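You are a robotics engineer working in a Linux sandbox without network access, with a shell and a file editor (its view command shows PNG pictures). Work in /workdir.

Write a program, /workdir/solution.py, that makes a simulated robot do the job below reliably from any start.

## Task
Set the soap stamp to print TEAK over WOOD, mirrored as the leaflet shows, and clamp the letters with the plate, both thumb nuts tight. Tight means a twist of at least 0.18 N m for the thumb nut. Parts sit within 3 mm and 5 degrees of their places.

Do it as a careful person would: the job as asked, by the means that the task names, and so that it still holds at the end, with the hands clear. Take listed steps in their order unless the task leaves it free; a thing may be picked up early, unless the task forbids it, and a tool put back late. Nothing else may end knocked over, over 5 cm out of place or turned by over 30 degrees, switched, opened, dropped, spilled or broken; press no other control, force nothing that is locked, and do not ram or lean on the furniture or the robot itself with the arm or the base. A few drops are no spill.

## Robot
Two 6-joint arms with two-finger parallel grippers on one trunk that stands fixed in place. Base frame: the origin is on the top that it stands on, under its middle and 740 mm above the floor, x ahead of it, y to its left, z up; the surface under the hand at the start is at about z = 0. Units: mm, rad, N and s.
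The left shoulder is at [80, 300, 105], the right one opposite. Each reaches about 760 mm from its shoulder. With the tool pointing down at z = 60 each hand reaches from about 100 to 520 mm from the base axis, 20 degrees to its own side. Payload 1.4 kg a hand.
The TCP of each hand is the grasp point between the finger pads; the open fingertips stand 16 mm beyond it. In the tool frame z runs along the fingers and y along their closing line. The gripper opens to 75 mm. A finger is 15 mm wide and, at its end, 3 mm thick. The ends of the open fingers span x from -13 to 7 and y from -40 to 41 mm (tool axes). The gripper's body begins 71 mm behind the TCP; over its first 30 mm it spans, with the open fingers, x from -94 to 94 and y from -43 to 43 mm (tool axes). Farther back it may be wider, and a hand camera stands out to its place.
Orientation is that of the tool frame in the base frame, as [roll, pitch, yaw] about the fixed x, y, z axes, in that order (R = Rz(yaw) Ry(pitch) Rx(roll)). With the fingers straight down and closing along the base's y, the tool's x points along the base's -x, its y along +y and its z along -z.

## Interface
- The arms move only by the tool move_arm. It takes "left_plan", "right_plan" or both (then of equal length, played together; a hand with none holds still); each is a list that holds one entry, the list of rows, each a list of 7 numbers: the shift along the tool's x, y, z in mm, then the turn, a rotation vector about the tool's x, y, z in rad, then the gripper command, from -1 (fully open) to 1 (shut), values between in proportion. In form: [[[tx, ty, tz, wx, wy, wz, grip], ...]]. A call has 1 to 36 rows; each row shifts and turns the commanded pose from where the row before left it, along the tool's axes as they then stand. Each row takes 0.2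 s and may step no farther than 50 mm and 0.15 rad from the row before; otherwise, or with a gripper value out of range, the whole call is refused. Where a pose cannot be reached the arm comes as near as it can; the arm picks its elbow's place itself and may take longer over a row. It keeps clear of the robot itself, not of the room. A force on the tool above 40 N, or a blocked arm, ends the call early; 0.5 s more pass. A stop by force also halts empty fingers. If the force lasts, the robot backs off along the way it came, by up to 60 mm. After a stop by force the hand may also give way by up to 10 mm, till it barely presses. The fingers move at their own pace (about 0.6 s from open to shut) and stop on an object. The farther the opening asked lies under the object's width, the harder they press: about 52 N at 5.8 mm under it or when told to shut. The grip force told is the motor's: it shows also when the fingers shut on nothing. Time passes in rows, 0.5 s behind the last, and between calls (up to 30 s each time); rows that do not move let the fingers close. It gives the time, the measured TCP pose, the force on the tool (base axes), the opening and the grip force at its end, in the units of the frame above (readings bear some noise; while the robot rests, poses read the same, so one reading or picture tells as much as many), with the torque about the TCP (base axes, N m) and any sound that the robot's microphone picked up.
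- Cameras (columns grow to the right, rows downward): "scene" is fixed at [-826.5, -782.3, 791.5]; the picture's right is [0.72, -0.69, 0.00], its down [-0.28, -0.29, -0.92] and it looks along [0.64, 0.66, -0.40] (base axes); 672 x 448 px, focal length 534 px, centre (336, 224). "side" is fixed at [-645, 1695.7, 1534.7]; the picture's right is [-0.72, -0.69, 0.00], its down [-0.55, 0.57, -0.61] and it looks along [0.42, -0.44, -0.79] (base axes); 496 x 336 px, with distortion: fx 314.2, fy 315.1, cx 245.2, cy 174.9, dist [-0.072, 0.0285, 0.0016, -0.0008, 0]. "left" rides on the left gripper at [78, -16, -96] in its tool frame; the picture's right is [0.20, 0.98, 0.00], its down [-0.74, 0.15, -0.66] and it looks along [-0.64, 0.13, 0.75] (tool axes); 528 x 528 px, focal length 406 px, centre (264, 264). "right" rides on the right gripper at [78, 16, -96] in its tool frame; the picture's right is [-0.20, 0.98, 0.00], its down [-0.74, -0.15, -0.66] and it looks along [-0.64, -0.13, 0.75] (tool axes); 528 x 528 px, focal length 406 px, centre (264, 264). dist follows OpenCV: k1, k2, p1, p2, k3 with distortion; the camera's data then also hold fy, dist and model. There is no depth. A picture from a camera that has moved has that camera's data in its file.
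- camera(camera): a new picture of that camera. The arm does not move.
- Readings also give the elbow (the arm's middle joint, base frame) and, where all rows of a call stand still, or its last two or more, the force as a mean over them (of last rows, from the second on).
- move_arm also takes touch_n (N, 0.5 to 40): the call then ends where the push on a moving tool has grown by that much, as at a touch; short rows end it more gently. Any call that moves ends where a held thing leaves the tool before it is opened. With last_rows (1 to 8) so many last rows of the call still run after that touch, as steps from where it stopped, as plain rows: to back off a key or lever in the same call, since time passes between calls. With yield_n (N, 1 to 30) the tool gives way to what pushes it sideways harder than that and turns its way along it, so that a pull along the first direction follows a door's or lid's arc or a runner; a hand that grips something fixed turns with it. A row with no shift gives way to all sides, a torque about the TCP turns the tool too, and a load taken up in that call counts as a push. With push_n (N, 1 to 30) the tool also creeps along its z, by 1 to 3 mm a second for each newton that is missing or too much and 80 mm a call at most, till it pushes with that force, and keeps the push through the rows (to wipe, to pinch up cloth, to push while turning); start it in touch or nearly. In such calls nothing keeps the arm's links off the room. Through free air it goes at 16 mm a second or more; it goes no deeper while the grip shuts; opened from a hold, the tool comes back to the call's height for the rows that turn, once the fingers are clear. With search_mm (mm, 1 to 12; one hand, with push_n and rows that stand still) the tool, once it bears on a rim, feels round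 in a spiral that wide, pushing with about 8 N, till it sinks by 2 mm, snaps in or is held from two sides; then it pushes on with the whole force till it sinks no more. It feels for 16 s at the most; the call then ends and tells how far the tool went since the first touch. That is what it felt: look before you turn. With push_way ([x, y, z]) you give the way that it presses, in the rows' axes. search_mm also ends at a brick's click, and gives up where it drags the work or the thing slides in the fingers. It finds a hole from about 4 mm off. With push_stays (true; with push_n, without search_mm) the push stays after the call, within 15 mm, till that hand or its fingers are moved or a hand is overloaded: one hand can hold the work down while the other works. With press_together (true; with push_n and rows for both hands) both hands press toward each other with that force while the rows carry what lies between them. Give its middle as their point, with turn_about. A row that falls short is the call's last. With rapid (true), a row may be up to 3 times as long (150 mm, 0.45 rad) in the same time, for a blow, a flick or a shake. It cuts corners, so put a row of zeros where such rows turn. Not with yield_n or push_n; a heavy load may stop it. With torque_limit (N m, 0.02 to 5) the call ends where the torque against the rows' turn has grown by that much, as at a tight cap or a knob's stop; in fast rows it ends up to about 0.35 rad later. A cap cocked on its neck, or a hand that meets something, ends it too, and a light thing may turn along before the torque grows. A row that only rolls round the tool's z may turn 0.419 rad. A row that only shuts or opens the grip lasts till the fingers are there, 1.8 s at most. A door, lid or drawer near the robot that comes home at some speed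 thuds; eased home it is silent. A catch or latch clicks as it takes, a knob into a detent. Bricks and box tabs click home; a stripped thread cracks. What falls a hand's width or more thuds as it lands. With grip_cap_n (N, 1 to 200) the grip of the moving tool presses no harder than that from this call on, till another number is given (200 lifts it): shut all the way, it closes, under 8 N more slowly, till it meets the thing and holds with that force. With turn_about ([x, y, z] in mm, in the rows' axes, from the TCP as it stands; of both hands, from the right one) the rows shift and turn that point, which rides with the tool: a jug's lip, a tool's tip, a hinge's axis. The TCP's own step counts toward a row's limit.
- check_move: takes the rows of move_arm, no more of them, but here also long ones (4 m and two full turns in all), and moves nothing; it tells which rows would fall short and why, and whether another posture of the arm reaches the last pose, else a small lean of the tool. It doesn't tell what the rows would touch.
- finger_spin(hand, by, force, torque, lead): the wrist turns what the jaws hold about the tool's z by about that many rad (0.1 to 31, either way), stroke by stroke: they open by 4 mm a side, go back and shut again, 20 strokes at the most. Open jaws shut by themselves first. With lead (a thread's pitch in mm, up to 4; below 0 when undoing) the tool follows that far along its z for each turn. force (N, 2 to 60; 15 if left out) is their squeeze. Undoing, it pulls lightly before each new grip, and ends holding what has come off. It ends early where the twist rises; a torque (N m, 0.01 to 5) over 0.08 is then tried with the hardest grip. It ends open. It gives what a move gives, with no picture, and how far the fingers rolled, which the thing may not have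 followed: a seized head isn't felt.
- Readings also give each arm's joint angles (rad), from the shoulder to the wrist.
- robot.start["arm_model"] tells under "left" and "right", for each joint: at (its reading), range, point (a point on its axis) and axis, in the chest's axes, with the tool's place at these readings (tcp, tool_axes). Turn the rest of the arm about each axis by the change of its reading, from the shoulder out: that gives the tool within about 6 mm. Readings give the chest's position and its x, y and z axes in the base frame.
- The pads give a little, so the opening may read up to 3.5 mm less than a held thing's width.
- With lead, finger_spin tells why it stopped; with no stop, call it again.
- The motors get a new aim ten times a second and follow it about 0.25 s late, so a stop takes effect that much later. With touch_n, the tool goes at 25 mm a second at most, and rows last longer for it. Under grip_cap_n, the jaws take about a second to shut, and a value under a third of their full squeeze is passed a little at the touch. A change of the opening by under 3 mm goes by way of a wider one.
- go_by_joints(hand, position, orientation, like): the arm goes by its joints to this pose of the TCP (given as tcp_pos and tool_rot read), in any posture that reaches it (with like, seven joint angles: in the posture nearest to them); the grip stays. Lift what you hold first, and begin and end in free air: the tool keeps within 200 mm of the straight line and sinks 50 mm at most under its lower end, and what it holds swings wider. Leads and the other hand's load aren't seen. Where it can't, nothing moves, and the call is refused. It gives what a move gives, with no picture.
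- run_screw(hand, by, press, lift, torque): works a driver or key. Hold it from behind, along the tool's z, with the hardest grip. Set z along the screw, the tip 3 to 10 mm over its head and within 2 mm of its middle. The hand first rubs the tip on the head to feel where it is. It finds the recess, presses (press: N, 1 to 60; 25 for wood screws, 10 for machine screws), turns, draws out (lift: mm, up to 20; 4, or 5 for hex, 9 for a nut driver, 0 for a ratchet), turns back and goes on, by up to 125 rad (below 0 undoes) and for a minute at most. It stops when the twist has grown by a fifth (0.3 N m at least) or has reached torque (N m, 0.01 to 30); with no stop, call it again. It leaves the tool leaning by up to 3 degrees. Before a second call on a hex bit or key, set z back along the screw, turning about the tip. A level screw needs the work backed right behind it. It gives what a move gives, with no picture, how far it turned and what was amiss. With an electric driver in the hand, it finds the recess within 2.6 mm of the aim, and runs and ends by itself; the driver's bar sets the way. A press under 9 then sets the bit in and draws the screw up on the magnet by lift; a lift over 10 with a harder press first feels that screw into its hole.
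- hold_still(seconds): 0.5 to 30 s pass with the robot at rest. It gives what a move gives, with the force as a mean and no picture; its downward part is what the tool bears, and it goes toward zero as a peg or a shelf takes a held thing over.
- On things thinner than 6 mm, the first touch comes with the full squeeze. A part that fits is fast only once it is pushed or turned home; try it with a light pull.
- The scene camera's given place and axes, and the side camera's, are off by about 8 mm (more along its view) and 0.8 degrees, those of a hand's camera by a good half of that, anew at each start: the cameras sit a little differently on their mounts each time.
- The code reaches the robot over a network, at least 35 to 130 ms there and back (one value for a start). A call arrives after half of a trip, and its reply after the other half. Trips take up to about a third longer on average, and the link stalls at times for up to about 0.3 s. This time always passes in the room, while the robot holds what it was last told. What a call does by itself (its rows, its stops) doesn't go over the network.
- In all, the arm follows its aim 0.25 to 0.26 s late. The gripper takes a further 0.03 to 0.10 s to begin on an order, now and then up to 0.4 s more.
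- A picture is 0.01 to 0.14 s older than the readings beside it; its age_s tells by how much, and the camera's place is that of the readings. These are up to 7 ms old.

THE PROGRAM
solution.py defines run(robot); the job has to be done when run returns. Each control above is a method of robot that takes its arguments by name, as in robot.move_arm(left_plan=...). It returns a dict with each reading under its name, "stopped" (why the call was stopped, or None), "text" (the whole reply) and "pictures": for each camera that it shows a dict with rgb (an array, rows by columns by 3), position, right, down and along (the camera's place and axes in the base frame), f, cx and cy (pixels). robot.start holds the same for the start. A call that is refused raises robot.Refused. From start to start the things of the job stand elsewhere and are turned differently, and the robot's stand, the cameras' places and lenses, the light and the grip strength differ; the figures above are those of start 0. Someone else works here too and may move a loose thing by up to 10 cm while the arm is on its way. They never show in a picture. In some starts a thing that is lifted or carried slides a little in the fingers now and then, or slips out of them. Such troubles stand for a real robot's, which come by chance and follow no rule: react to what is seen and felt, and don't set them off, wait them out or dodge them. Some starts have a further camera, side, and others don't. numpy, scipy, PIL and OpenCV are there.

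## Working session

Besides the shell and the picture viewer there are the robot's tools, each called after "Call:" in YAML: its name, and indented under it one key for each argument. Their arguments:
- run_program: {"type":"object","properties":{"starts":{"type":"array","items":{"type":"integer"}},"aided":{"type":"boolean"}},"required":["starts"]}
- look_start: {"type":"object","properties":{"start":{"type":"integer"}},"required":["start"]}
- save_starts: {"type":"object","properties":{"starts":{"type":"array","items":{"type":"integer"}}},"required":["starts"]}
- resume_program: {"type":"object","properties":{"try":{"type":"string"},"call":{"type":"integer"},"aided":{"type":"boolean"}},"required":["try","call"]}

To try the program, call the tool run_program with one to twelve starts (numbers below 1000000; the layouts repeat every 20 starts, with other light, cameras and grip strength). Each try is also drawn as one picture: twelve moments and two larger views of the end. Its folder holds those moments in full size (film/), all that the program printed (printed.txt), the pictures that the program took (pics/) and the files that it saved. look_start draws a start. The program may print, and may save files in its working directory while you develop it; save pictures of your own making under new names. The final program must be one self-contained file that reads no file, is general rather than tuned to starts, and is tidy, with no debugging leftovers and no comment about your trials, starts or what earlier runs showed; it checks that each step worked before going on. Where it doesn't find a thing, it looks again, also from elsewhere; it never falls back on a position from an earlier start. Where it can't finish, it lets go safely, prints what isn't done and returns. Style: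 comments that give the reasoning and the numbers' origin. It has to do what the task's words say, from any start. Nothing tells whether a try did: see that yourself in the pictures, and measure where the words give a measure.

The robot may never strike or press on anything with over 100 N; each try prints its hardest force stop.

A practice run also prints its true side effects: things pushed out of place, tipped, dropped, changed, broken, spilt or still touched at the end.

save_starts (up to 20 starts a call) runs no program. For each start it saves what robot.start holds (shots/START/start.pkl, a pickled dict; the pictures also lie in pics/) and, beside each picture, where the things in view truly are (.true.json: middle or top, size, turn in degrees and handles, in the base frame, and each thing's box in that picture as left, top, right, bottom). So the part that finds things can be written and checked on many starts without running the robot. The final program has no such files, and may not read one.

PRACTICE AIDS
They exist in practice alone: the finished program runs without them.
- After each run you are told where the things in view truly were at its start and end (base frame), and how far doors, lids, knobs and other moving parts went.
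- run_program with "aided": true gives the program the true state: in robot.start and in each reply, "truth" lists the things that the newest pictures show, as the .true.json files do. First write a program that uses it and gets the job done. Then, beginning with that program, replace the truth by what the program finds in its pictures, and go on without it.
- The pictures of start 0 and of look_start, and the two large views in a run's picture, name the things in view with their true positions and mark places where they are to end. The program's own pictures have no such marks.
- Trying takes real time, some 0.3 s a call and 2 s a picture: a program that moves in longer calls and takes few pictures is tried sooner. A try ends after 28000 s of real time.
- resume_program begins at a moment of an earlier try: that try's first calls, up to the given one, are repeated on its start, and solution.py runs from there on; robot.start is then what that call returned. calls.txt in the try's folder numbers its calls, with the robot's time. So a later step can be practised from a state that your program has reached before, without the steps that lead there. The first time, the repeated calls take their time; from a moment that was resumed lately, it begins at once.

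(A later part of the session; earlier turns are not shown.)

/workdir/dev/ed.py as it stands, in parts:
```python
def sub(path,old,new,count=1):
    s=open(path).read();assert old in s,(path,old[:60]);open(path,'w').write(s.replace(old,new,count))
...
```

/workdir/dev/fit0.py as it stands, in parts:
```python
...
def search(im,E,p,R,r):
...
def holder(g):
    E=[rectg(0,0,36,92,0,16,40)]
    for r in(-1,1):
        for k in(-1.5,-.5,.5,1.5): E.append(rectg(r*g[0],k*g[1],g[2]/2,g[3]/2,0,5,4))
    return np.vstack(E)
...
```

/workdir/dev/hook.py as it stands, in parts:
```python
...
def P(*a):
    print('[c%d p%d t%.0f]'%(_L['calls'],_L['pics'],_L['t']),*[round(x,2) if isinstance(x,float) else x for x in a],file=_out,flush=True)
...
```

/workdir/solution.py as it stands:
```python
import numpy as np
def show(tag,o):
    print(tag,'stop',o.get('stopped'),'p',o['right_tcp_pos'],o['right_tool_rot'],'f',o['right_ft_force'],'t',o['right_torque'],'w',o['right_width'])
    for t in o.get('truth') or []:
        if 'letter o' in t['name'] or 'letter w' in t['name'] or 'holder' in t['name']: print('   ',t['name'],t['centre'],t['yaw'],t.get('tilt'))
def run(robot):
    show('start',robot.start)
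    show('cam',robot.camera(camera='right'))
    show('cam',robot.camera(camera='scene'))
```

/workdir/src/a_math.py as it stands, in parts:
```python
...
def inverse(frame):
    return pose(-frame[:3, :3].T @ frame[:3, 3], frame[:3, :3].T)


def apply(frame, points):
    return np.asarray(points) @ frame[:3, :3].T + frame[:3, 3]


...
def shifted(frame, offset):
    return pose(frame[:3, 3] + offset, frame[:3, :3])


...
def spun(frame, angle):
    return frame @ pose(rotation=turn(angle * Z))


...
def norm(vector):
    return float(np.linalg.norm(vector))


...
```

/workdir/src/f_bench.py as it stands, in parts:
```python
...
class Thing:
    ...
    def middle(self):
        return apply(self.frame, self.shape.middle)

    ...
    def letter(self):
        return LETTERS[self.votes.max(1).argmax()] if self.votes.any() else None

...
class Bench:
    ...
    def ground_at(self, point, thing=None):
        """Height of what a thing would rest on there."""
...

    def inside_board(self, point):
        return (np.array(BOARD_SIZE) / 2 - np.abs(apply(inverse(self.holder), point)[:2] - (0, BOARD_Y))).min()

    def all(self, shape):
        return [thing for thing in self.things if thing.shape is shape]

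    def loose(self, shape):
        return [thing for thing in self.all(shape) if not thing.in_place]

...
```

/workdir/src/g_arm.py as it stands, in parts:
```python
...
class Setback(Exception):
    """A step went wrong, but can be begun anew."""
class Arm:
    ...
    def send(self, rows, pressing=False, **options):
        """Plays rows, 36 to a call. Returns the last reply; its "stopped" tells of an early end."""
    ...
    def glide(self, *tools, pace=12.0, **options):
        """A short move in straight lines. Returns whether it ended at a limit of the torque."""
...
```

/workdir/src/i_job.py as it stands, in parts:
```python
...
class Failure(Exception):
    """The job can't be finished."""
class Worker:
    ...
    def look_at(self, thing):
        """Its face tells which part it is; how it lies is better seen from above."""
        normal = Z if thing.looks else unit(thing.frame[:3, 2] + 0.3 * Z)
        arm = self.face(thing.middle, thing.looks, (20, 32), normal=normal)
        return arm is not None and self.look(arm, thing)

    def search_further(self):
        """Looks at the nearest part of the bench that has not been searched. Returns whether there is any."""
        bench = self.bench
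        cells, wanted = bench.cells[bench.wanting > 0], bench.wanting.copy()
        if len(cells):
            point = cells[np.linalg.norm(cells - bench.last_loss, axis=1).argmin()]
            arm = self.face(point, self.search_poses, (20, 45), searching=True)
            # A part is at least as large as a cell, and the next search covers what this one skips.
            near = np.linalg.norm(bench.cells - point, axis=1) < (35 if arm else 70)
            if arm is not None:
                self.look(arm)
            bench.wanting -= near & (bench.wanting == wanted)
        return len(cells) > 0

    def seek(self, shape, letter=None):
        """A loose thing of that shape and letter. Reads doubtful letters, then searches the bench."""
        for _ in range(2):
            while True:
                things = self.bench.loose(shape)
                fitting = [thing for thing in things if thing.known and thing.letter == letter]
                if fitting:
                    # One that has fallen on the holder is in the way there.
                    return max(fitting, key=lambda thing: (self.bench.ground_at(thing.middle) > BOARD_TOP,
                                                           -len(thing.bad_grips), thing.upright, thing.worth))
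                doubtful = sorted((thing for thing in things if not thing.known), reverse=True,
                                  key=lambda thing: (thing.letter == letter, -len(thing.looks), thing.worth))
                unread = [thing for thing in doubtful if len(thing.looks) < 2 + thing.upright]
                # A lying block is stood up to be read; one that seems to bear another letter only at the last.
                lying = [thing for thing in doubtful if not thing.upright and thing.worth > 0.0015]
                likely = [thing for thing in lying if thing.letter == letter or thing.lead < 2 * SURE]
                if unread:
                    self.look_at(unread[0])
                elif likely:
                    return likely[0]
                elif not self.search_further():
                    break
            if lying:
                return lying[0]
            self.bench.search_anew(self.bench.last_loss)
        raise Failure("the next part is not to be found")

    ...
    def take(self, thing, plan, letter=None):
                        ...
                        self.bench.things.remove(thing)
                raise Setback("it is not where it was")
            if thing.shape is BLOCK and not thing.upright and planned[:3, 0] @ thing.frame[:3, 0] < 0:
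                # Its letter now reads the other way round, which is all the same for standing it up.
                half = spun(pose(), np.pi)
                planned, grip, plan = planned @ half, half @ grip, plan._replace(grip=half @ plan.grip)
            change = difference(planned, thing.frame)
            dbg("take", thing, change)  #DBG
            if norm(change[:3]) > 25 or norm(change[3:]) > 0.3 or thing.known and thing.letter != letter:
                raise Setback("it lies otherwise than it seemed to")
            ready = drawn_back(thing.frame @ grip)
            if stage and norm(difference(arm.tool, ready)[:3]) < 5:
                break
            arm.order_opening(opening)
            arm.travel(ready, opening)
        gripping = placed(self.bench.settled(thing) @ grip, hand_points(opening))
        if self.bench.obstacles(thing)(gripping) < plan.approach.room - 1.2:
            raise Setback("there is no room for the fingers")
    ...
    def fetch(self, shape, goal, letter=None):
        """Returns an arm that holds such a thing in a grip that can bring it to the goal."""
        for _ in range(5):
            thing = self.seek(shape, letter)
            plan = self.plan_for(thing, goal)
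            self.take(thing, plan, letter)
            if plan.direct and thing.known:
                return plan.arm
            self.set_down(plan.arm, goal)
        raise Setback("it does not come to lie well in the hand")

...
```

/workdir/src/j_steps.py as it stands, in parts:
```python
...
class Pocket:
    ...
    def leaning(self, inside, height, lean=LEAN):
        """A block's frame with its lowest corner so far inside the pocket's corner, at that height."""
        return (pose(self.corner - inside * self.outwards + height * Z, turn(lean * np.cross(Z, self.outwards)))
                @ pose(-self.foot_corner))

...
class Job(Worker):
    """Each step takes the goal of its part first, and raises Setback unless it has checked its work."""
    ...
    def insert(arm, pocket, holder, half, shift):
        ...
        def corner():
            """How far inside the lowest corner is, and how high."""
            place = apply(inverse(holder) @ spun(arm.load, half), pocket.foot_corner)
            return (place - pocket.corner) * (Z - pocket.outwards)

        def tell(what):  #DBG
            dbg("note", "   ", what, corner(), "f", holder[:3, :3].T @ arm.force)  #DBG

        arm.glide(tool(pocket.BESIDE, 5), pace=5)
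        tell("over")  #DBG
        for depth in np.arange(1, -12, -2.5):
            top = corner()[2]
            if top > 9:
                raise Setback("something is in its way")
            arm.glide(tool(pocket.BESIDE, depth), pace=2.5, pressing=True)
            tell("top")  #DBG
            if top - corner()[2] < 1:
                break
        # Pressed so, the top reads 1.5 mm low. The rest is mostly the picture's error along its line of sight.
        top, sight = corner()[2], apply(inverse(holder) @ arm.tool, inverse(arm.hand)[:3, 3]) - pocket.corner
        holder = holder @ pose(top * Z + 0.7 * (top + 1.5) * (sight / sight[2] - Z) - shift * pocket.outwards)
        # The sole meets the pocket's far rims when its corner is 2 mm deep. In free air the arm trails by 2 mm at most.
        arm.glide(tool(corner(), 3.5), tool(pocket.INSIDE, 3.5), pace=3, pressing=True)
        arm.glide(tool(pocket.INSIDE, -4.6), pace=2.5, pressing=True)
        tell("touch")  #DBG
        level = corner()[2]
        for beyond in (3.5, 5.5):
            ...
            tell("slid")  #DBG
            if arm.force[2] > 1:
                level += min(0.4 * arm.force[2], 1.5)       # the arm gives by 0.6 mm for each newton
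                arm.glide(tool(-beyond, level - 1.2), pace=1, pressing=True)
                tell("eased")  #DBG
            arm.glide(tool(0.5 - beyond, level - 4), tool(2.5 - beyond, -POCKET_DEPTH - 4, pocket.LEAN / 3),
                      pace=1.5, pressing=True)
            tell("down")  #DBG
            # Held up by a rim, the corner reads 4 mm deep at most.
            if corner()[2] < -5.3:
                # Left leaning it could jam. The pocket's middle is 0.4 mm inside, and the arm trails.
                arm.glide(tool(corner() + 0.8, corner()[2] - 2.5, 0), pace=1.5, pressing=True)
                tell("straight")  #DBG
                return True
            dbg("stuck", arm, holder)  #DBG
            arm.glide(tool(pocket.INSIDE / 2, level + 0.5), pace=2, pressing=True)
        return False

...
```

```bash
cd /workdir; cp /tmp/final_028.py solution.py; cat > /tmp/t14.py <<'EOF'
import glob,re,numpy as np
seqs=[]
for f in sorted(glob.glob('runs/025_start*/log.txt')):
    cur=None
    for l in open(f):
        m=re.search(r'\]\s+(over|top|touch|slid|eased|down|straight) \[(.*?)\] f \[(.*?)\]',l)
        if not m: continue
        c=np.array(m[2].split(),float);fo=np.array(m[3].split(),float)
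        if m[1]=='over': cur=[f[14:-8]];seqs.append(cur)
        cur.append((m[1],c[2],fo[2]))
for s in seqs:
    print(s[0],' '.join('%s%.1f(%.1f)'%({'over':'','top':'','touch':'| T','slid':'s','eased':'e','down':'D','straight':'S'}[k],z,f) for k,z,f in s[1:] if k not in('slid','eased')))
EOF
python3 /tmp/t14.py
```

```text
105 3.6(0.3) 1.1(3.8) 0.4(3.0) | T-2.0(9.2) D-8.1(5.4) S-7.6(4.5)
105 4.2(-1.2) 1.1(-1.1) -0.2(3.6) -0.5(6.0) | T-1.4(6.7) D-7.8(2.9) S-7.4(2.5)
105 5.5(0.0) 0.9(0.5) -0.0(2.2) | T-1.7(8.0) D-8.5(7.3) S-8.1(10.8)
105 5.3(-0.0) 2.2(-0.4) -0.6(3.0) -1.0(6.2) | T-1.8(6.5) D-8.1(7.0) S-7.5(6.9)
105 3.9(0.3) 0.1(-1.0) -1.1(4.6) -1.6(5.3) | T-2.1(6.1) D-7.9(4.1) S-7.8(3.8)
105 3.3(-0.9) 1.2(-0.7) -0.4(-0.2) -2.0(2.7) -2.9(6.6) | T-1.6(6.8) D-8.0(3.1) S-7.9(4.1)
105 4.9(-1.0) 2.0(-1.4) -0.4(0.0) -1.6(3.7) -2.2(7.3) | T-1.4(5.3) D-7.8(5.5) S-7.3(4.0)
105 4.4(-1.2) 2.5(-0.4) 0.3(0.2) -1.6(1.9) -2.0(5.3) | T-2.6(1.6) D-8.4(1.2) S-7.7(3.1)
120 5.0(0.2) -0.1(-0.7) -2.1(0.4) -2.4(3.3) | T-1.7(1.9) D-8.2(6.4) S-8.2(6.1)
120 6.0(-1.2) -0.2(-1.3) -2.3(1.9) -2.7(3.3) | T-2.3(4.1) D-8.4(5.7) S-8.5(5.3)
120 6.3(-0.3) -0.0(0.3) -1.4(-0.7) -2.0(5.8) | T-2.3(5.5) D-8.3(4.1) S-8.1(4.8)
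120 6.3(0.1) -0.1(0.1) -0.4(3.5) | T-2.6(5.2) D-8.7(3.1) S-8.6(7.0)
120 4.3(-1.3) 2.7(0.3) -0.2(2.3) -0.7(4.9) | T-2.5(0.6) D-8.2(3.0) S-7.8(1.8)
120 3.6(-0.5) 1.2(-0.7) 0.6(3.3) | T-2.4(4.1) D-8.6(2.0) S-8.5(6.9)
120 4.5(-1.0) 0.1(0.0) -1.2(-0.4) -2.3(2.0) -2.5(5.2) | T-1.7(4.9) D-7.5(1.9) S-7.7(0.5)
120 5.6(-2.3) 1.5(-0.2) 0.4(2.5) -0.3(6.2) | T-1.6(6.2) D-8.0(5.7) S-7.8(1.3)
124 5.7(-0.8) 1.1(-0.8) -0.6(2.1) -1.3(6.7) | T-2.1(8.3) D-8.1(5.1) S-7.6(6.8)
124 5.9(-0.9) 2.0(-0.5) -0.6(-0.5) -1.7(5.0) -2.2(8.2) | T-1.7(4.4) D-7.4(5.7) S-7.0(3.0)
124 5.1(0.0) -0.0(0.0) -1.6(1.3) -1.8(2.4) | T-1.6(2.2) D-8.1(3.3) S-7.7(5.5)
124 3.9(-0.9) 1.9(-0.4) -0.2(1.7) -0.4(3.7) | T-1.3(1.9) D-7.9(2.5) S-7.9(6.9)
124 4.0(-0.7) 0.4(1.3) 0.0(4.6) | T-3.4(2.6) D-8.4(1.9) S-8.1(2.0)
124 4.6(-0.7) 1.8(2.5) 1.4(5.8) | T-2.0(4.2) D-8.1(0.8) S-8.0(3.8)
124 4.6(0.0) 1.4(1.1) -1.0(0.1) -1.9(6.3) | T-1.6(7.4) D-8.0(5.8) S-7.9(7.5)
124 5.0(-0.3) 1.4(3.8) 0.9(4.6) | T-1.9(5.6) D-8.2(7.2) S-7.8(5.2)
134 5.3(-0.1) 1.6(3.8) 0.7(8.7) | T-1.1(8.9) D-8.2(7.7) S-8.2(6.0)
134 5.2(-0.2) 1.6(-0.5) -0.5(0.7) -0.8(5.1) | T-1.8(7.0) D-7.8(4.9) S-7.2(5.1)
134 6.8(-0.5) 1.3(-0.4) -1.4(1.2) -1.8(3.9) | T-1.8(2.7) D-8.3(5.2) S-7.2(4.7)
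134 4.5(-2.1) 1.4(-0.5) -0.4(-0.3) -0.9(4.6) | T-1.7(5.0) D-7.8(3.3) S-7.5(4.5)
134 3.6(-0.0) 1.3(-0.9) -1.1(2.2) -1.6(6.3) | T-1.6(4.5) D-8.2(2.6) S-8.1(4.9)
134 5.0(-1.1) 0.1(-0.3) -0.8(0.6) | T-2.3(5.3) D-8.5(3.6) S-8.6(1.8)
134 4.0(-1.3) 0.8(-0.1) -1.4(-0.6) -2.4(3.8) -2.6(6.1) | T-1.2(3.9) D-8.0(4.1) S-7.9(2.2)
134 4.2(-1.4) 2.6(0.2) 0.4(-0.3) -2.2(-0.6) -3.2(4.4) -3.6(7.6) | T-1.9(4.3) D-7.3(5.2) S-6.8(-1.3)
138 4.2(-1.3) 0.2(-0.5) -1.3(-1.4) -1.7(6.6) | T-2.1(7.0) D-8.0(5.1) S-7.6(6.5)
138 6.4(-1.1) 1.5(0.2) -0.8(3.2) -1.3(4.9) | T-1.8(6.5) D-7.8(6.6) S-7.4(4.0)
138 6.0(-1.7) 1.1(-1.3) -0.8(-0.7) -1.1(5.3) | T-2.0(3.8) D-7.6(6.1) S-6.8(5.1)
138 4.1(0.1) 0.3(0.2) -0.1(0.8) | T-1.8(2.5) D-7.4(-0.2) S-7.4(2.5)
138 4.7(-0.5) 0.7(-1.0) -0.3(4.5) | T-1.9(4.5) D-7.9(0.9) S-7.8(-0.1)
138 4.0(-0.6) 0.8(-0.6) -0.3(-0.7) -3.6(0.2) -4.4(4.0) | T-1.5(5.2) D-8.0(2.0) S-7.4(-1.4)
138 5.7(0.2) 1.4(-0.5) -1.1(0.3) -2.9(5.2) -3.4(8.6) | T-1.8(7.2) D-7.8(3.9) S-7.6(4.1)
138 5.1(-1.6) 0.4(2.1) -0.1(5.1) | T-1.9(5.9) D-8.4(2.8) S-7.9(0.6)
141 6.3(-2.0) 0.5(3.9) 0.2(4.9) | T-2.5(6.9) D-8.1(5.4) S-7.9(5.6)
141 4.1(-1.2) 0.5(-1.1) -0.5(0.7) | T-1.9(2.5) D-8.1(6.6) S-7.6(7.0)
141 5.7(-0.9) 1.0(-1.0) -1.5(3.1) -2.0(4.1) | T-1.9(5.4) D-8.2(6.5) S-7.9(7.1)
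141 5.1(-0.7) 1.3(2.0) 0.4(7.3) | T-1.1(6.9) D-7.9(5.8) S-7.3(6.9)
141 4.8(-0.4) 1.9(-0.5) -0.4(4.1) -0.9(7.8) | T-1.4(7.9) D-7.5(4.4) S-7.0(1.8)
141 4.4(-0.7) 0.5(1.9) 0.0(6.4) | T-2.3(8.0) D-8.1(4.4) S-7.7(4.3)
141 3.4(-0.1) 0.7(-0.1) -1.7(0.8) -2.8(4.8) -3.3(9.6) | T-1.9(8.9) D-7.5(4.7) S-7.3(3.7)
141 4.7(-0.5) 2.3(0.3) 0.2(-0.1) -2.3(-0.5) -2.7(2.2) | T-1.6(2.6) D-7.5(-1.8) S-7.3(0.7)
142 4.1(0.6) 1.3(-0.6) -0.3(4.0) -0.6(6.9) | T-1.1(5.9) D-7.8(5.3) S-6.8(2.0)
142 5.3(-1.5) -0.4(1.3) -1.0(2.2) | T-1.0(5.3) D-2.2(7.9) D-2.4(10.3)
142 5.6(-0.9) -0.5(-0.1) -1.0(3.5) | T-2.3(5.5) D-8.9(1.5) S-8.5(6.4)
142 5.8(-0.6) 0.8(-0.2) 0.2(1.7) | T-1.6(7.3) D-8.3(8.6) S-8.1(8.1)
142 5.9(-1.1) 0.5(-0.8) -0.6(4.2) -0.9(5.0) | T-1.8(6.7) D-8.0(3.6) S-7.4(3.7)
142 6.1(-1.6) 2.0(-0.2) 0.3(2.9) -0.2(5.8) | T-1.5(5.8) D-7.5(0.8) S-7.6(2.2)
142 4.0(0.3) 0.9(0.4) -1.1(-0.7) -1.8(3.0) | T-1.8(6.6) D-8.5(5.9) S-7.9(3.9)
142 4.2(-0.3) 0.0(0.0) -2.2(-0.3) -3.5(0.2) -4.0(6.5) | T-1.1(5.6) D-8.2(4.8) S-7.5(5.6)
142 4.5(-0.5) 0.6(0.9) -1.7(-0.3) -3.5(1.2) -3.9(7.7) | T-0.8(4.9) D-7.8(4.5) S-7.2(8.1)
143 3.8(-0.0) 0.8(1.0) 0.5(3.9) | T-1.9(4.5) D-8.4(5.7) S-8.0(6.2)
143 5.7(-1.3) 1.7(-1.1) -0.9(-0.1) -1.5(3.6) | T-2.3(2.4) D-8.6(4.6) S-8.7(5.9)
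143 5.8(-1.3) 2.3(0.6) 0.8(4.1) 0.0(7.6) | T-1.4(6.6) D-7.8(5.9) S-7.2(5.0)
143 5.4(-1.5) 1.0(0.4) -1.1(-0.2) -1.7(4.6) | T-2.2(5.4) D-8.5(5.7) S-8.7(8.1)
143 4.9(-0.6) 1.9(1.6) 1.5(6.2) | T-1.7(6.8) D-7.9(3.1) S-7.5(5.2)
143 3.9(-0.9) 0.6(-0.9) -1.3(0.1) -2.3(2.0) | T-1.0(5.0) D-8.7(2.8) S-7.5(4.1)
143 3.9(0.1) 0.7(0.2) 0.1(4.2) | T-1.3(5.2) D-8.4(3.8) S-8.2(4.8)
143 5.8(0.4) 2.0(-0.5) -1.4(-0.4) -1.9(3.2) | T-1.2(5.7) D-7.8(4.2) S-7.4(3.5)
148 5.4(-1.4) 2.2(-0.9) 0.3(4.3) -0.5(2.0) | T-1.5(5.3) D-7.6(6.9) S-7.1(2.6)
148 6.1(-1.9) 1.7(-2.1) -0.8(2.3) -1.3(4.8) | T-2.4(4.5) D-8.8(5.7) S-8.3(5.6)
148 3.2(-0.4) 0.1(-0.1) -1.0(3.7) -1.4(6.0) | T-1.6(4.5) D-8.1(2.5) S-7.9(4.7)
148 6.3(-1.7) 0.8(-0.1) -1.3(-0.2) -1.8(4.6) | T-1.7(6.2) D-8.5(7.1) S-8.0(6.9)
148 4.7(-0.9) 1.2(-0.1) -0.5(6.2) -0.8(7.1) | T-2.2(8.0) D-7.7(8.3) S-7.6(4.9)
148 2.1(0.1) 0.8(-0.5) -0.6(2.1) -1.3(6.5) | T-1.7(2.7) D-7.5(4.0) S-7.8(6.7)
148 5.7(-0.9) 2.9(2.0) 2.3(7.8) | T-1.8(5.7) D-7.4(2.8) S-7.7(4.6)
148 3.9(-0.6) 0.6(-0.3) 0.0(-1.5) | T-3.9(-1.9) D-10.1(-1.2) S-10.4(2.8)
149 5.3(-1.2) 1.8(2.6) 1.3(7.7) | T-1.2(8.4) D-8.0(6.6) S-7.4(8.0)
149 5.4(-1.2) 1.9(0.6) -0.8(1.8) -1.1(3.5) | T-1.6(6.0) D-7.9(4.7) S-7.7(2.8)
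149 5.4(-0.5) 1.1(0.1) -0.7(2.4) -1.2(7.0) | T-2.2(7.4) D-7.8(5.7) S-7.9(3.7)
149 5.3(0.0) 1.1(0.2) -0.8(1.9) -1.3(7.0) | T-1.4(5.2) D-7.6(2.8) S-7.2(5.8)
149 4.4(0.4) 2.2(5.5) 1.4(10.4) | T-1.4(9.5) D-7.6(8.3) S-7.0(5.2)
149 4.9(-0.3) 0.9(-0.9) -1.1(1.9) -1.7(5.8) | T-1.9(9.3) D-8.3(6.3) S-8.2(5.1)
149 4.5(-0.9) 1.8(3.0) 1.2(6.6) | T-1.8(5.5) D-8.5(5.5) S-8.4(7.3)
149 4.7(-0.3) 1.0(0.3) -1.1(0.5) -1.5(5.9) | T-1.1(7.4) D-8.2(5.0) S-8.0(6.5)
151 5.7(-0.5) 1.8(-0.5) 0.7(5.8) -0.1(8.7) | T-1.8(8.3) D-7.7(5.7) S-7.4(6.5)
151 4.7(-1.9) 1.5(0.1) -1.5(0.9) -2.0(6.7) | T-2.1(5.9) D-7.9(6.0) S-7.7(5.1)
151 5.8(0.6) 1.5(-0.2) -0.3(2.7) -1.0(6.9) | T-1.8(7.0) D-7.9(6.6) S-7.4(4.8)
151 3.8(-0.6) 0.4(-1.4) -0.2(2.4) | T-2.2(5.2) D-8.0(4.4) S-8.0(5.8)
151 6.1(0.1) 2.1(-0.7) 1.4(7.4) | T-1.3(6.8) D-7.3(2.2) S-6.8(0.7)
151 3.8(-0.8) 1.7(-0.7) 1.1(5.0) | T-1.7(6.3) D-7.8(1.7) S-8.1(5.0)
151 3.7(-0.9) 2.1(-0.1) -0.1(0.0) -1.3(6.2) -1.8(8.8) | T-1.3(7.2) D-7.5(4.0) S-6.9(4.0)
151 3.7(-0.2) 1.2(-0.2) -1.1(1.0) -2.7(6.8) -3.1(7.8) | T-1.7(6.1) D-7.6(1.3) S-7.2(1.4)
94 6.0(-1.7) 0.8(1.6) 0.1(5.9) | T-2.1(5.5) D-8.5(6.8) S-8.3(5.8)
94 5.2(-0.3) 2.5(3.4) 1.7(7.8) | T-1.8(8.8) D-7.9(3.1) S-7.8(6.5)
94 5.5(-0.9) 1.5(2.2) 1.0(5.9) | T-1.6(6.8) D-8.2(6.5) S-8.0(4.5)
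94 5.3(-1.8) 1.2(-0.6) -0.5(0.5) -0.8(5.8) | T-2.1(6.0) D-7.9(4.0) S-6.9(4.6)
94 4.6(-0.4) 2.0(5.3) 1.6(6.6) | T-1.8(5.6) D-8.1(5.1) S-8.0(4.3)
94 4.2(-0.7) 0.6(-0.5) -1.3(1.7) -1.8(4.9) | T-1.8(7.0) D-8.3(5.8) S-7.8(3.2)
94 3.8(-0.5) 3.1(5.3) | T-1.6(5.6) D-8.1(5.3) S-8.2(4.2)
94 3.1(-1.0) 0.7(-0.7) 0.1(4.0) | T-1.9(3.5) D-8.3(4.0) S-7.8(1.7)
```

```bash
cd /workdir; cat dev/x_fault.py; for f in runs/02[235]_start*/log.txt; do grep -H -A14 "SETBACK.*\(slipped\|left the\|no longer\|leaves\|slid too\)" $f | grep "SETBACK\|PLAN" | head -4 | cut -c6-190; done | head -70
```

```text
# ---- dev only: misjudges letters, to exercise take_out ----
_rng=np.random.default_rng(int(time.time()*1000+os.getpid())%2**31)
_F={'early':None,'late':int(_rng.integers(4,8))}
_check=Job.misplaced
def _check2(s,pockets,arm=None):
    r=_check(s,pockets,arm)
    k='late' if len(pockets)>1 else 'early'
    if _F[k] is not None and s.pockets[_F[k]] in pockets:
        r=[s.pockets[_F[k]]];P('FORCED FAULT',k,_F[k]);_F[k]=None
    return r
Job.misplaced=_check2
022_start80/log.txt:[c313 p87 t651] SETBACK stopped in row 19 (right hand): the held thing left the tool; the commanded pose is now the measured one
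022_start80/log.txt-[c323 p90 t676] PLAN brass None 0.00 w4.4 [ 356. -129.   31.] yaw 166 tilt 50 | true  d  d=[-2.2 -0.8  3.9] yaw 166.0 tilt 52
022_start80/log.txt-[c342 p96 t710] PLAN brass D 2.72 w2.0 [289.  90.  26.] yaw -59 tilt 0 | true  d  d=[-3.   0.4  0.4] yaw -58.0 tilt 0
022_start82/log.txt:[c108 p43 t229] SETBACK stopped in row 10 (right hand): the held thing left the tool; the commanded pose is now the measured one
022_start82/log.txt-[c111 p44 t234] PLAN brass E 1.49 w2.8 [176.   3.  15.] yaw -131 tilt 0 | true  e  d=[ 0.4  0.7 -1.6] yaw -131.0 tilt 0
022_start82/log.txt:[c295 p92 t586] SETBACK stopped in row 10 (right hand): the held thing left the tool; the commanded pose is now the measured one
022_start82/log.txt-[c299 p93 t599] PLAN steel None 0.00 w1.3 [306. -79.  20.] yaw 90 tilt 0 | true  pl d=[ 0.3 -0.5 -1.7] yaw -90.0 tilt 0
022_start83/log.txt:[c120 p42 t249] SETBACK stopped in row 10 (left hand): the held thing left the tool; the commanded pose is now the measured one
022_start83/log.txt-[c125 p44 t258] PLAN brass W 0.09 w4.1 [187.  44.   6.] yaw -102 tilt 96 | true  o  d=[-0.1  1.3 -3.3] yaw -100.0 tilt 97
022_start83/log.txt-[c146 p50 t309] PLAN brass W 0.16 w3.8 [ 288. -150.   19.] yaw 46 tilt 96 | true  o  d=[-0.5 -2.2  1.1] yaw 47.0 tilt 97
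022_start89/log.txt:[c207 p76 t492] SETBACK stopped in row 10 (left hand): the held thing left the tool; the commanded pose is now the measured one
022_start89/log.txt-[c218 p79 t526] PLAN brass W 0.17 w4.2 [403. -82.  14.] yaw -152 tilt 90 | true  a  d=[ 1.4  1.4 -2.6] yaw 69.0 tilt 90
022_start89/log.txt-[c237 p85 t566] PLAN brass A 0.04 w3.5 [260.  89.  15.] yaw -165 tilt 90 | true  a  d=[-0.4 -1.2 -1.9] yaw 120.0 tilt 90
022_start90/log.txt:[c171 p56 t348] SETBACK stopped in row 10 (left hand): the held thing left the tool; the commanded pose is now the measured one
022_start90/log.txt-[c175 p57 t357] PLAN brass O 0.65 w3.9 [ 553. -323.   26.] yaw 80 tilt 0 | true  o  d=[-0.6 -0.6 -0.3] yaw -96.0 tilt 0
022_start90/log.txt:[c280 p87 t581] SETBACK stopped in row 22 (right hand): the held thing left the tool; the commanded pose is now the measured one
022_start90/log.txt-[c285 p89 t589] PLAN brass D 1.15 w3.9 [418. -36.  40.] yaw 27 tilt 0 | true  d  d=[ 0.6  1.8 -1.9] yaw 28.0 tilt 0
022_start94/log.txt:[c122 p37 t283] SETBACK it has slid too far in the fingers
022_start94/log.txt-[c128 p38 t294] PLAN brass E 2.17 w2.0 [ 469. -157.   26.] yaw -90 tilt 0 | true  e  d=[-0.7  2.1  0.4] yaw -87.0 tilt 0
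022_start94/log.txt:[c248 p69 t524] SETBACK stopped in row 10 (left hand): the held thing left the tool; the commanded pose is now the measured one
022_start94/log.txt-[c254 p71 t537] PLAN brass W 0.07 w3.0 [ 172. -168.    9.] yaw -120 tilt 96 | true  o  d=[-0.3 -0.9 -0.1] yaw 63.0 tilt 97
023_start105/log.txt:[c296 p73 t683] SETBACK stopped in row 8 (right hand): the held thing left the tool; the commanded pose is now the measured one
023_start105/log.txt-[c296 p73 t683] PLAN brass O 1.39 w3.5 [165.  48.  26.] yaw 119 tilt 0 | true  o  d=[-1.4 -2.4  0.1] yaw -61.0 tilt 0
023_start106/log.txt:[c80 p33 t179] SETBACK stopped in row 13 (left hand): the held thing left the tool; the commanded pose is now the measured one
023_start106/log.txt-[c92 p37 t206] PLAN brass E 0.04 w3.9 [257. 164.  16.] yaw -29 tilt 90 | true  e  d=[-2.7 -1.  -0.8] yaw 170.0 tilt 90
023_start106/log.txt-[c96 p39 t214] SETBACK it lies otherwise than it seemed to
023_start106/log.txt-[c96 p39 t214] PLAN brass L 0.06 w4.6 [256. 165.  17.] yaw 76 tilt 90 | true  e  d=[-3.8  0.2 -0.4] yaw 170.0 tilt 90
023_start109/log.txt:[c108 p42 t265] SETBACK stopped in row 11 (right hand): the held thing left the tool; the commanded pose is now the measured one
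023_start109/log.txt-[c121 p47 t307] PLAN brass A 0.09 w4.3 [121.  28.   8.] yaw -33 tilt 96 | true  e  d=[-1.7 -1.2 -1.4] yaw -31.0 tilt 97
023_start109/log.txt-[c140 p53 t342] PLAN brass A 0.14 w3.7 [ 260. -151.   18.] yaw 30 tilt 96 | true  e  d=[ 1.3 -2.7  0.1] yaw 32.0 tilt 97
023_start113/log.txt:[c85 p33 t197] SETBACK it has slid too far in the fingers
023_start113/log.txt-[c91 p34 t208] PLAN brass T 4.46 w2.0 [470. -90.  26.] yaw -30 tilt 0 | true  t  d=[-0.8 -4.1  0.4] yaw -29.0 tilt 0
023_start119/log.txt:[c135 p47 t293] SETBACK stopped in row 8 (left hand): the held thing left the tool; the commanded pose is now the measured one
023_start119/log.txt-[c147 p51 t324] PLAN brass None 0.00 w4.8 [542. 268.  11.] yaw 58 tilt 96 | true  w  d=[2.6 0.8 1.7] yaw 58.0 tilt 97
023_start119/log.txt-[c166 p57 t366] PLAN brass A 0.07 w4.7 [ 319. -119.   17.] yaw -152 tilt 96 | true  w  d=[-1.4 -0.1 -0.9] yaw 29.0 tilt 97
025_start105/log.txt:[c236 p66 t470] SETBACK stopped in row 9 (right hand): the held thing left the tool; the commanded pose is now the measured one
025_start105/log.txt-[c241 p68 t480] PLAN brass O 0.87 w3.8 [166.  54.  24.] yaw 118 tilt 0 | true  o  d=[-1.   2.5 -2.3] yaw -61.0 tilt 0
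025_start124/log.txt:[c127 p43 t259] SETBACK stopped in row 8 (right hand): the held thing left the tool; the commanded pose is now the measured one
025_start124/log.txt-[c138 p47 t282] PLAN brass A 0.61 w4.8 [ 339. -305.   16.] yaw -52 tilt 96 | true  a  d=[ 0.1 -0.3 -1.6] yaw -51.0 tilt 97
025_start124/log.txt-[c152 p51 t306] PLAN brass A 1.88 w2.0 [318. -59.  26.] yaw -136 tilt 0 | true  a  d=[-1.7 -0.2  0.4] yaw -135.0 tilt 0
025_start141/log.txt:[c315 p86 t599] SETBACK stopped in row 5 (left hand): the held thing left the tool; the commanded pose is now the measured one
025_start141/log.txt-[c322 p88 t618] PLAN steel None 0.00 w3.9 [281.  71.  21.] yaw 89 tilt 0 | true  pl d=[-0.2  0.1 -0.7] yaw -91.0 tilt 0
025_start142/log.txt:[c57 p27 t134] SETBACK stopped in row 18 (right hand): the held thing left the tool; the commanded pose is now the measured one
025_start142/log.txt-[c67 p31 t157] PLAN brass None 0.00 w3.2 [559. 249.   5.] yaw -33 tilt 90 | true  e  d=[ 1.7  0.8 -2.6] yaw -179.0 tilt 90
025_start142/log.txt-[c86 p37 t198] PLAN brass E 0.02 w3.3 [170.   1.   4.] yaw -60 tilt 90 | true  e  d=[-1.6  1.  -3.9] yaw 60.0 tilt 90
025_start149/log.txt:[c228 p71 t466] SETBACK stopped in row 10 (left hand): the held thing left the tool; the commanded pose is now the measured one
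025_start149/log.txt-[c238 p74 t498] PLAN brass A 0.02 w3.0 [288. 229.  18.] yaw 3 tilt 96 | true  w  d=[0.3 1.6 0.4] yaw -176.0 tilt 97
025_start149/log.txt-[c256 p79 t538] PLAN brass W 1.77 w4.5 [ 254. -149.   26.] yaw 61 tilt 0 | true  w  d=[ 0.4 -1.  -0.4] yaw 62.0 tilt 0
025_start149/log.txt:[c313 p92 t647] SETBACK stopped in row 23 (left hand): the held thing left the tool; the commanded pose is now the measured one
025_start94/log.txt:[c198 p60 t395] SETBACK it has slipped out of the fingers
025_start94/log.txt-[c203 p61 t408] PLAN brass W 0.03 w2.4 [ 173. -172.    8.] yaw -118 tilt 96 | true  o  d=[ 0.9 -5.5 -0.6] yaw 63.0 tilt 97
025_start94/log.txt:[c214 p64 t434] SETBACK stopped in row 9 (right hand): the held thing left the tool; the commanded pose is now the measured one
025_start94/log.txt-[c227 p69 t476] PLAN brass W 0.87 w3.6 [324.  30.  28.] yaw -1 tilt 0 | true  w  d=[-0.4  0.5  1.9] yaw -1.0 tilt 0
```

```bash
cd /workdir; rm -rf /tmp/src_028; cp -r src /tmp/src_028; python3 - <<'EOF'
exec(open('dev/ed.py').read())
sub('src/j_steps.py','''        for depth in np.arange(1, -12, -2.5):
            top = corner()[2]
''','''        for depth in np.arange(1, -15, -2.5):
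            top = corner()[2]
''')
sub('src/j_steps.py','''            if top - corner()[2] < 1:
                break
''','''            # In free air too a joint may stick for a step, but there the force reads under 1.5 N.
            if top - corner()[2] < 1 and (arm.force[2] > 2 or corner()[2] - depth > 4.5):
                break
''')
sub('src/j_steps.py','''            # Held up by a rim, the corner reads 4 mm deep at most.
            if corner()[2] < -5.3:
''','''            # Pressed on the floor the corner reads 7 to 9 mm deep, and held up by a rim 4 mm at most.
            if corner()[2] < -9.8:      # it has met neither, so the top was not where it was felt
                return False
            if corner()[2] < -5.3:
''')
sub('src/f_bench.py','''    def inside_board(self, point):
''','''    def over_holder(self, points):
        """Whether a part there would lie on the holder, or lean on it."""
        return (np.abs(apply(inverse(self.holder), points)[..., :2]) < np.array(HOLDER_SIZE[:2]) / 2 + 6).all(-1)

    def inside_board(self, point):
''')
sub('src/i_job.py','''    def search_further(self):
        """Looks at the nearest part of the bench that has not been searched. Returns whether there is any."""
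        bench = self.bench
        cells, wanted = bench.cells[bench.wanting > 0], bench.wanting.copy()
''','''    def search_further(self, among=True):
        """Looks at the nearest of these cells that has not been searched. Returns whether there is any."""
        bench = self.bench
        cells, wanted = bench.cells[(bench.wanting > 0) & among], bench.wanting.copy()
''')
sub('src/i_job.py','''    def seek(self, shape, letter=None):
        """A loose thing of that shape and letter. Reads doubtful letters, then searches the bench."""
        for _ in range(2):
            while True:
                things = self.bench.loose(shape)
                fitting = [thing for thing in things if thing.known and thing.letter == letter]
                if fitting:
                    # One that has fallen on the holder is in the way there.
                    return max(fitting, key=lambda thing: (self.bench.ground_at(thing.middle) > BOARD_TOP,
                                                           -len(thing.bad_grips), thing.upright, thing.worth))
''','''    def fallen_on_holder(self, shape):
        """The topmost thing of that shape that lies loose on the holder, if any, after a close look at it."""
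        while True:
            fallen = [thing for thing in self.bench.loose(shape) if self.bench.over_holder(thing.middle)]
            thing = max(fallen, key=lambda one: one.middle[2], default=None)
            if thing is None:
                if not self.search_further(self.bench.over_holder(self.bench.cells)):
                    return None
            elif len(thing.looks) < 2:
                self.look_at(thing)
            else:
                return thing

    def seek(self, shape, letter=None):
        """A loose thing of that shape and letter. Reads doubtful letters, then searches the bench.

        Whatever has fallen on the holder comes first, as it is in the way there.
        """
        for _ in range(2):
            while True:
                if fallen := self.fallen_on_holder(shape):
                    return fallen
                things = self.bench.loose(shape)
                fitting = [thing for thing in things if thing.known and thing.letter == letter]
                if fitting:
                    return max(fitting, key=lambda thing: (-len(thing.bad_grips), thing.upright, thing.worth))
''')
sub('src/i_job.py','''            if norm(change[:3]) > 25 or norm(change[3:]) > 0.3 or thing.known and thing.letter != letter:
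''','''            unwanted = thing.known and thing.letter != letter and not self.bench.over_holder(thing.middle)
            if norm(change[:3]) > 25 or norm(change[3:]) > 0.3 or unwanted:
''')
sub('src/i_job.py','''            if plan.direct and thing.known:
''','''            if plan.direct and thing.known and thing.letter == letter:
''')
EOF
cat > dev/x_topple.py <<'EOF'

# ---- dev only: lets blocks fall on the holder ----
_rng=np.random.default_rng(int(time.time()*1000+os.getpid())%2**31)
_F={int(i):('drop','topple')[int(_rng.integers(2))] for i in _rng.choice(np.arange(1,8),3,replace=False,p=np.array([1,1,1,2,2,2,2])/11)}
_ins=Job.insert
def _ins2(s,arm,pocket,holder,half,shift):
    k=_F.pop(s.pockets.index(pocket),None)
    if k=='drop':
        off=np.r_[_rng.uniform(-25,25),_rng.uniform(-22,22),_rng.uniform(17,32)]
        arm.glide(shifted(arm.tool,off[2]*Z),shifted(arm.tool,holder[:3,:3]@off))
        P('FORCED DROP',pocket.letter,off.round())
        arm.send([[0]*6+[float(1-(arm.width+8)/37.5)]]);arm.send([[0]*6+[1.]])
        raise Setback('forced drop')
    if k=='topple':
        ins=np.r_[_rng.uniform(-6,0),_rng.uniform(-5,7),0]
        P('FORCED TOPPLE',pocket.letter,ins.round())
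        arm.glide(spun(holder@pocket.leaning(ins,3),half)@arm.grip,pace=3)
        return True
    return _ins(arm,pocket,holder,half,shift)
Job.insert=_ins2
class _Done(Exception): pass
_sp=Job.set_plate
def _sp2(s,goal): raise Failure('dev: letters only')
Job.set_plate=_sp2
EOF
./build.sh dev dev/x_topple.py; sed -n '/def take_out/,/# The plate/p' solution.py
```

```text
built 1.1 s
    def take_out(self, goal, pocket):
        """Sets aside what was left in a pocket, to be read anew. Among the others it can't be made
        out, so it is taken where it was left, at a height between the pocket's floor and its rim."""
        block, pocket.block = pocket.block, None
        if block is None:
            return
        block.frame, block.bad_grips = shifted(block.frame, POCKET_DEPTH / 2 * Z), []
        for _ in range(3):
            if block in self.bench.things:
                with contextlib.suppress(Setback):
                    plan = self.plan_for(block, goal)
                    plan.arm.set_opening(plan.approach.opening)
                    self.go(plan.arm, drawn_back(block.frame @ plan.grip @ plan.approach.skew))
                    self.grasp(block, plan)
        if block in self.bench.things:      # it has fallen over
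            self.bench.things.remove(block)
            self.bench.search_anew(block.middle)
        block.in_place = False
        block.votes *= 0.9 * SURE / max(block.lead, SURE)
        for arm in self.arms:
            self.empty(arm, goal)

    # The plate
```

```bash
cd /workdir && ls && cat build.sh && cat dev/x_topple.py && wc -l src/* solution.py
```

```text
build.sh
dev
pics
runs
shots
solution.py
src
start0
t.py
#!/bin/bash
# ./build.sh dev|final
cd /workdir
if [ "$1" = final ]; then cat src/[a-z]_*.py | grep -v '#DBG' > solution.py; else cat src/[a-z]_*.py dev/hook.py $2 > solution.py; fi
python3 -c "
import time;t=time.time()
import solution;print('built',round(time.time()-t,1),'s')"

# ---- dev only: lets blocks fall on the holder ----
_rng=np.random.default_rng(int(time.time()*1000+os.getpid())%2**31)
_F={int(i):('drop','topple')[int(_rng.integers(2))] for i in _rng.choice(np.arange(1,8),3,replace=False,p=np.array([1,1,1,2,2,2,2])/11)}
_ins=Job.insert
def _ins2(s,arm,pocket,holder,half,shift):
    k=_F.pop(s.pockets.index(pocket),None)
    if k=='drop':
        off=np.r_[_rng.uniform(-25,25),_rng.uniform(-22,22),_rng.uniform(17,32)]
        arm.glide(shifted(arm.tool,off[2]*Z),shifted(arm.tool,holder[:3,:3]@off))
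        P('FORCED DROP',pocket.letter,off.round())
        arm.send([[0]*6+[float(1-(arm.width+8)/37.5)]]);arm.send([[0]*6+[1.]])
        raise Setback('forced drop')
    if k=='topple':
        ins=np.r_[_rng.uniform(-6,0),_rng.uniform(-5,7),0]
        P('FORCED TOPPLE',pocket.letter,ins.round())
        arm.glide(spun(holder@pocket.leaning(ins,3),half)@arm.grip,pace=3)
        return True
    return _ins(arm,pocket,holder,half,shift)
Job.insert=_ins2
class _Done(Exception): pass
_sp=Job.set_plate
def _sp2(s,goal): raise Failure('dev: letters only')
Job.set_plate=_sp2
    98 src/a_math.py
   161 src/b_shapes.py
   256 src/c_vision.py
    45 src/d_kin.py
   243 src/e_finding.py
   283 src/f_bench.py
   244 src/g_arm.py
   289 src/h_plan.py
   395 src/i_job.py
   451 src/j_steps.py
  2582 solution.py
  5047 total
```

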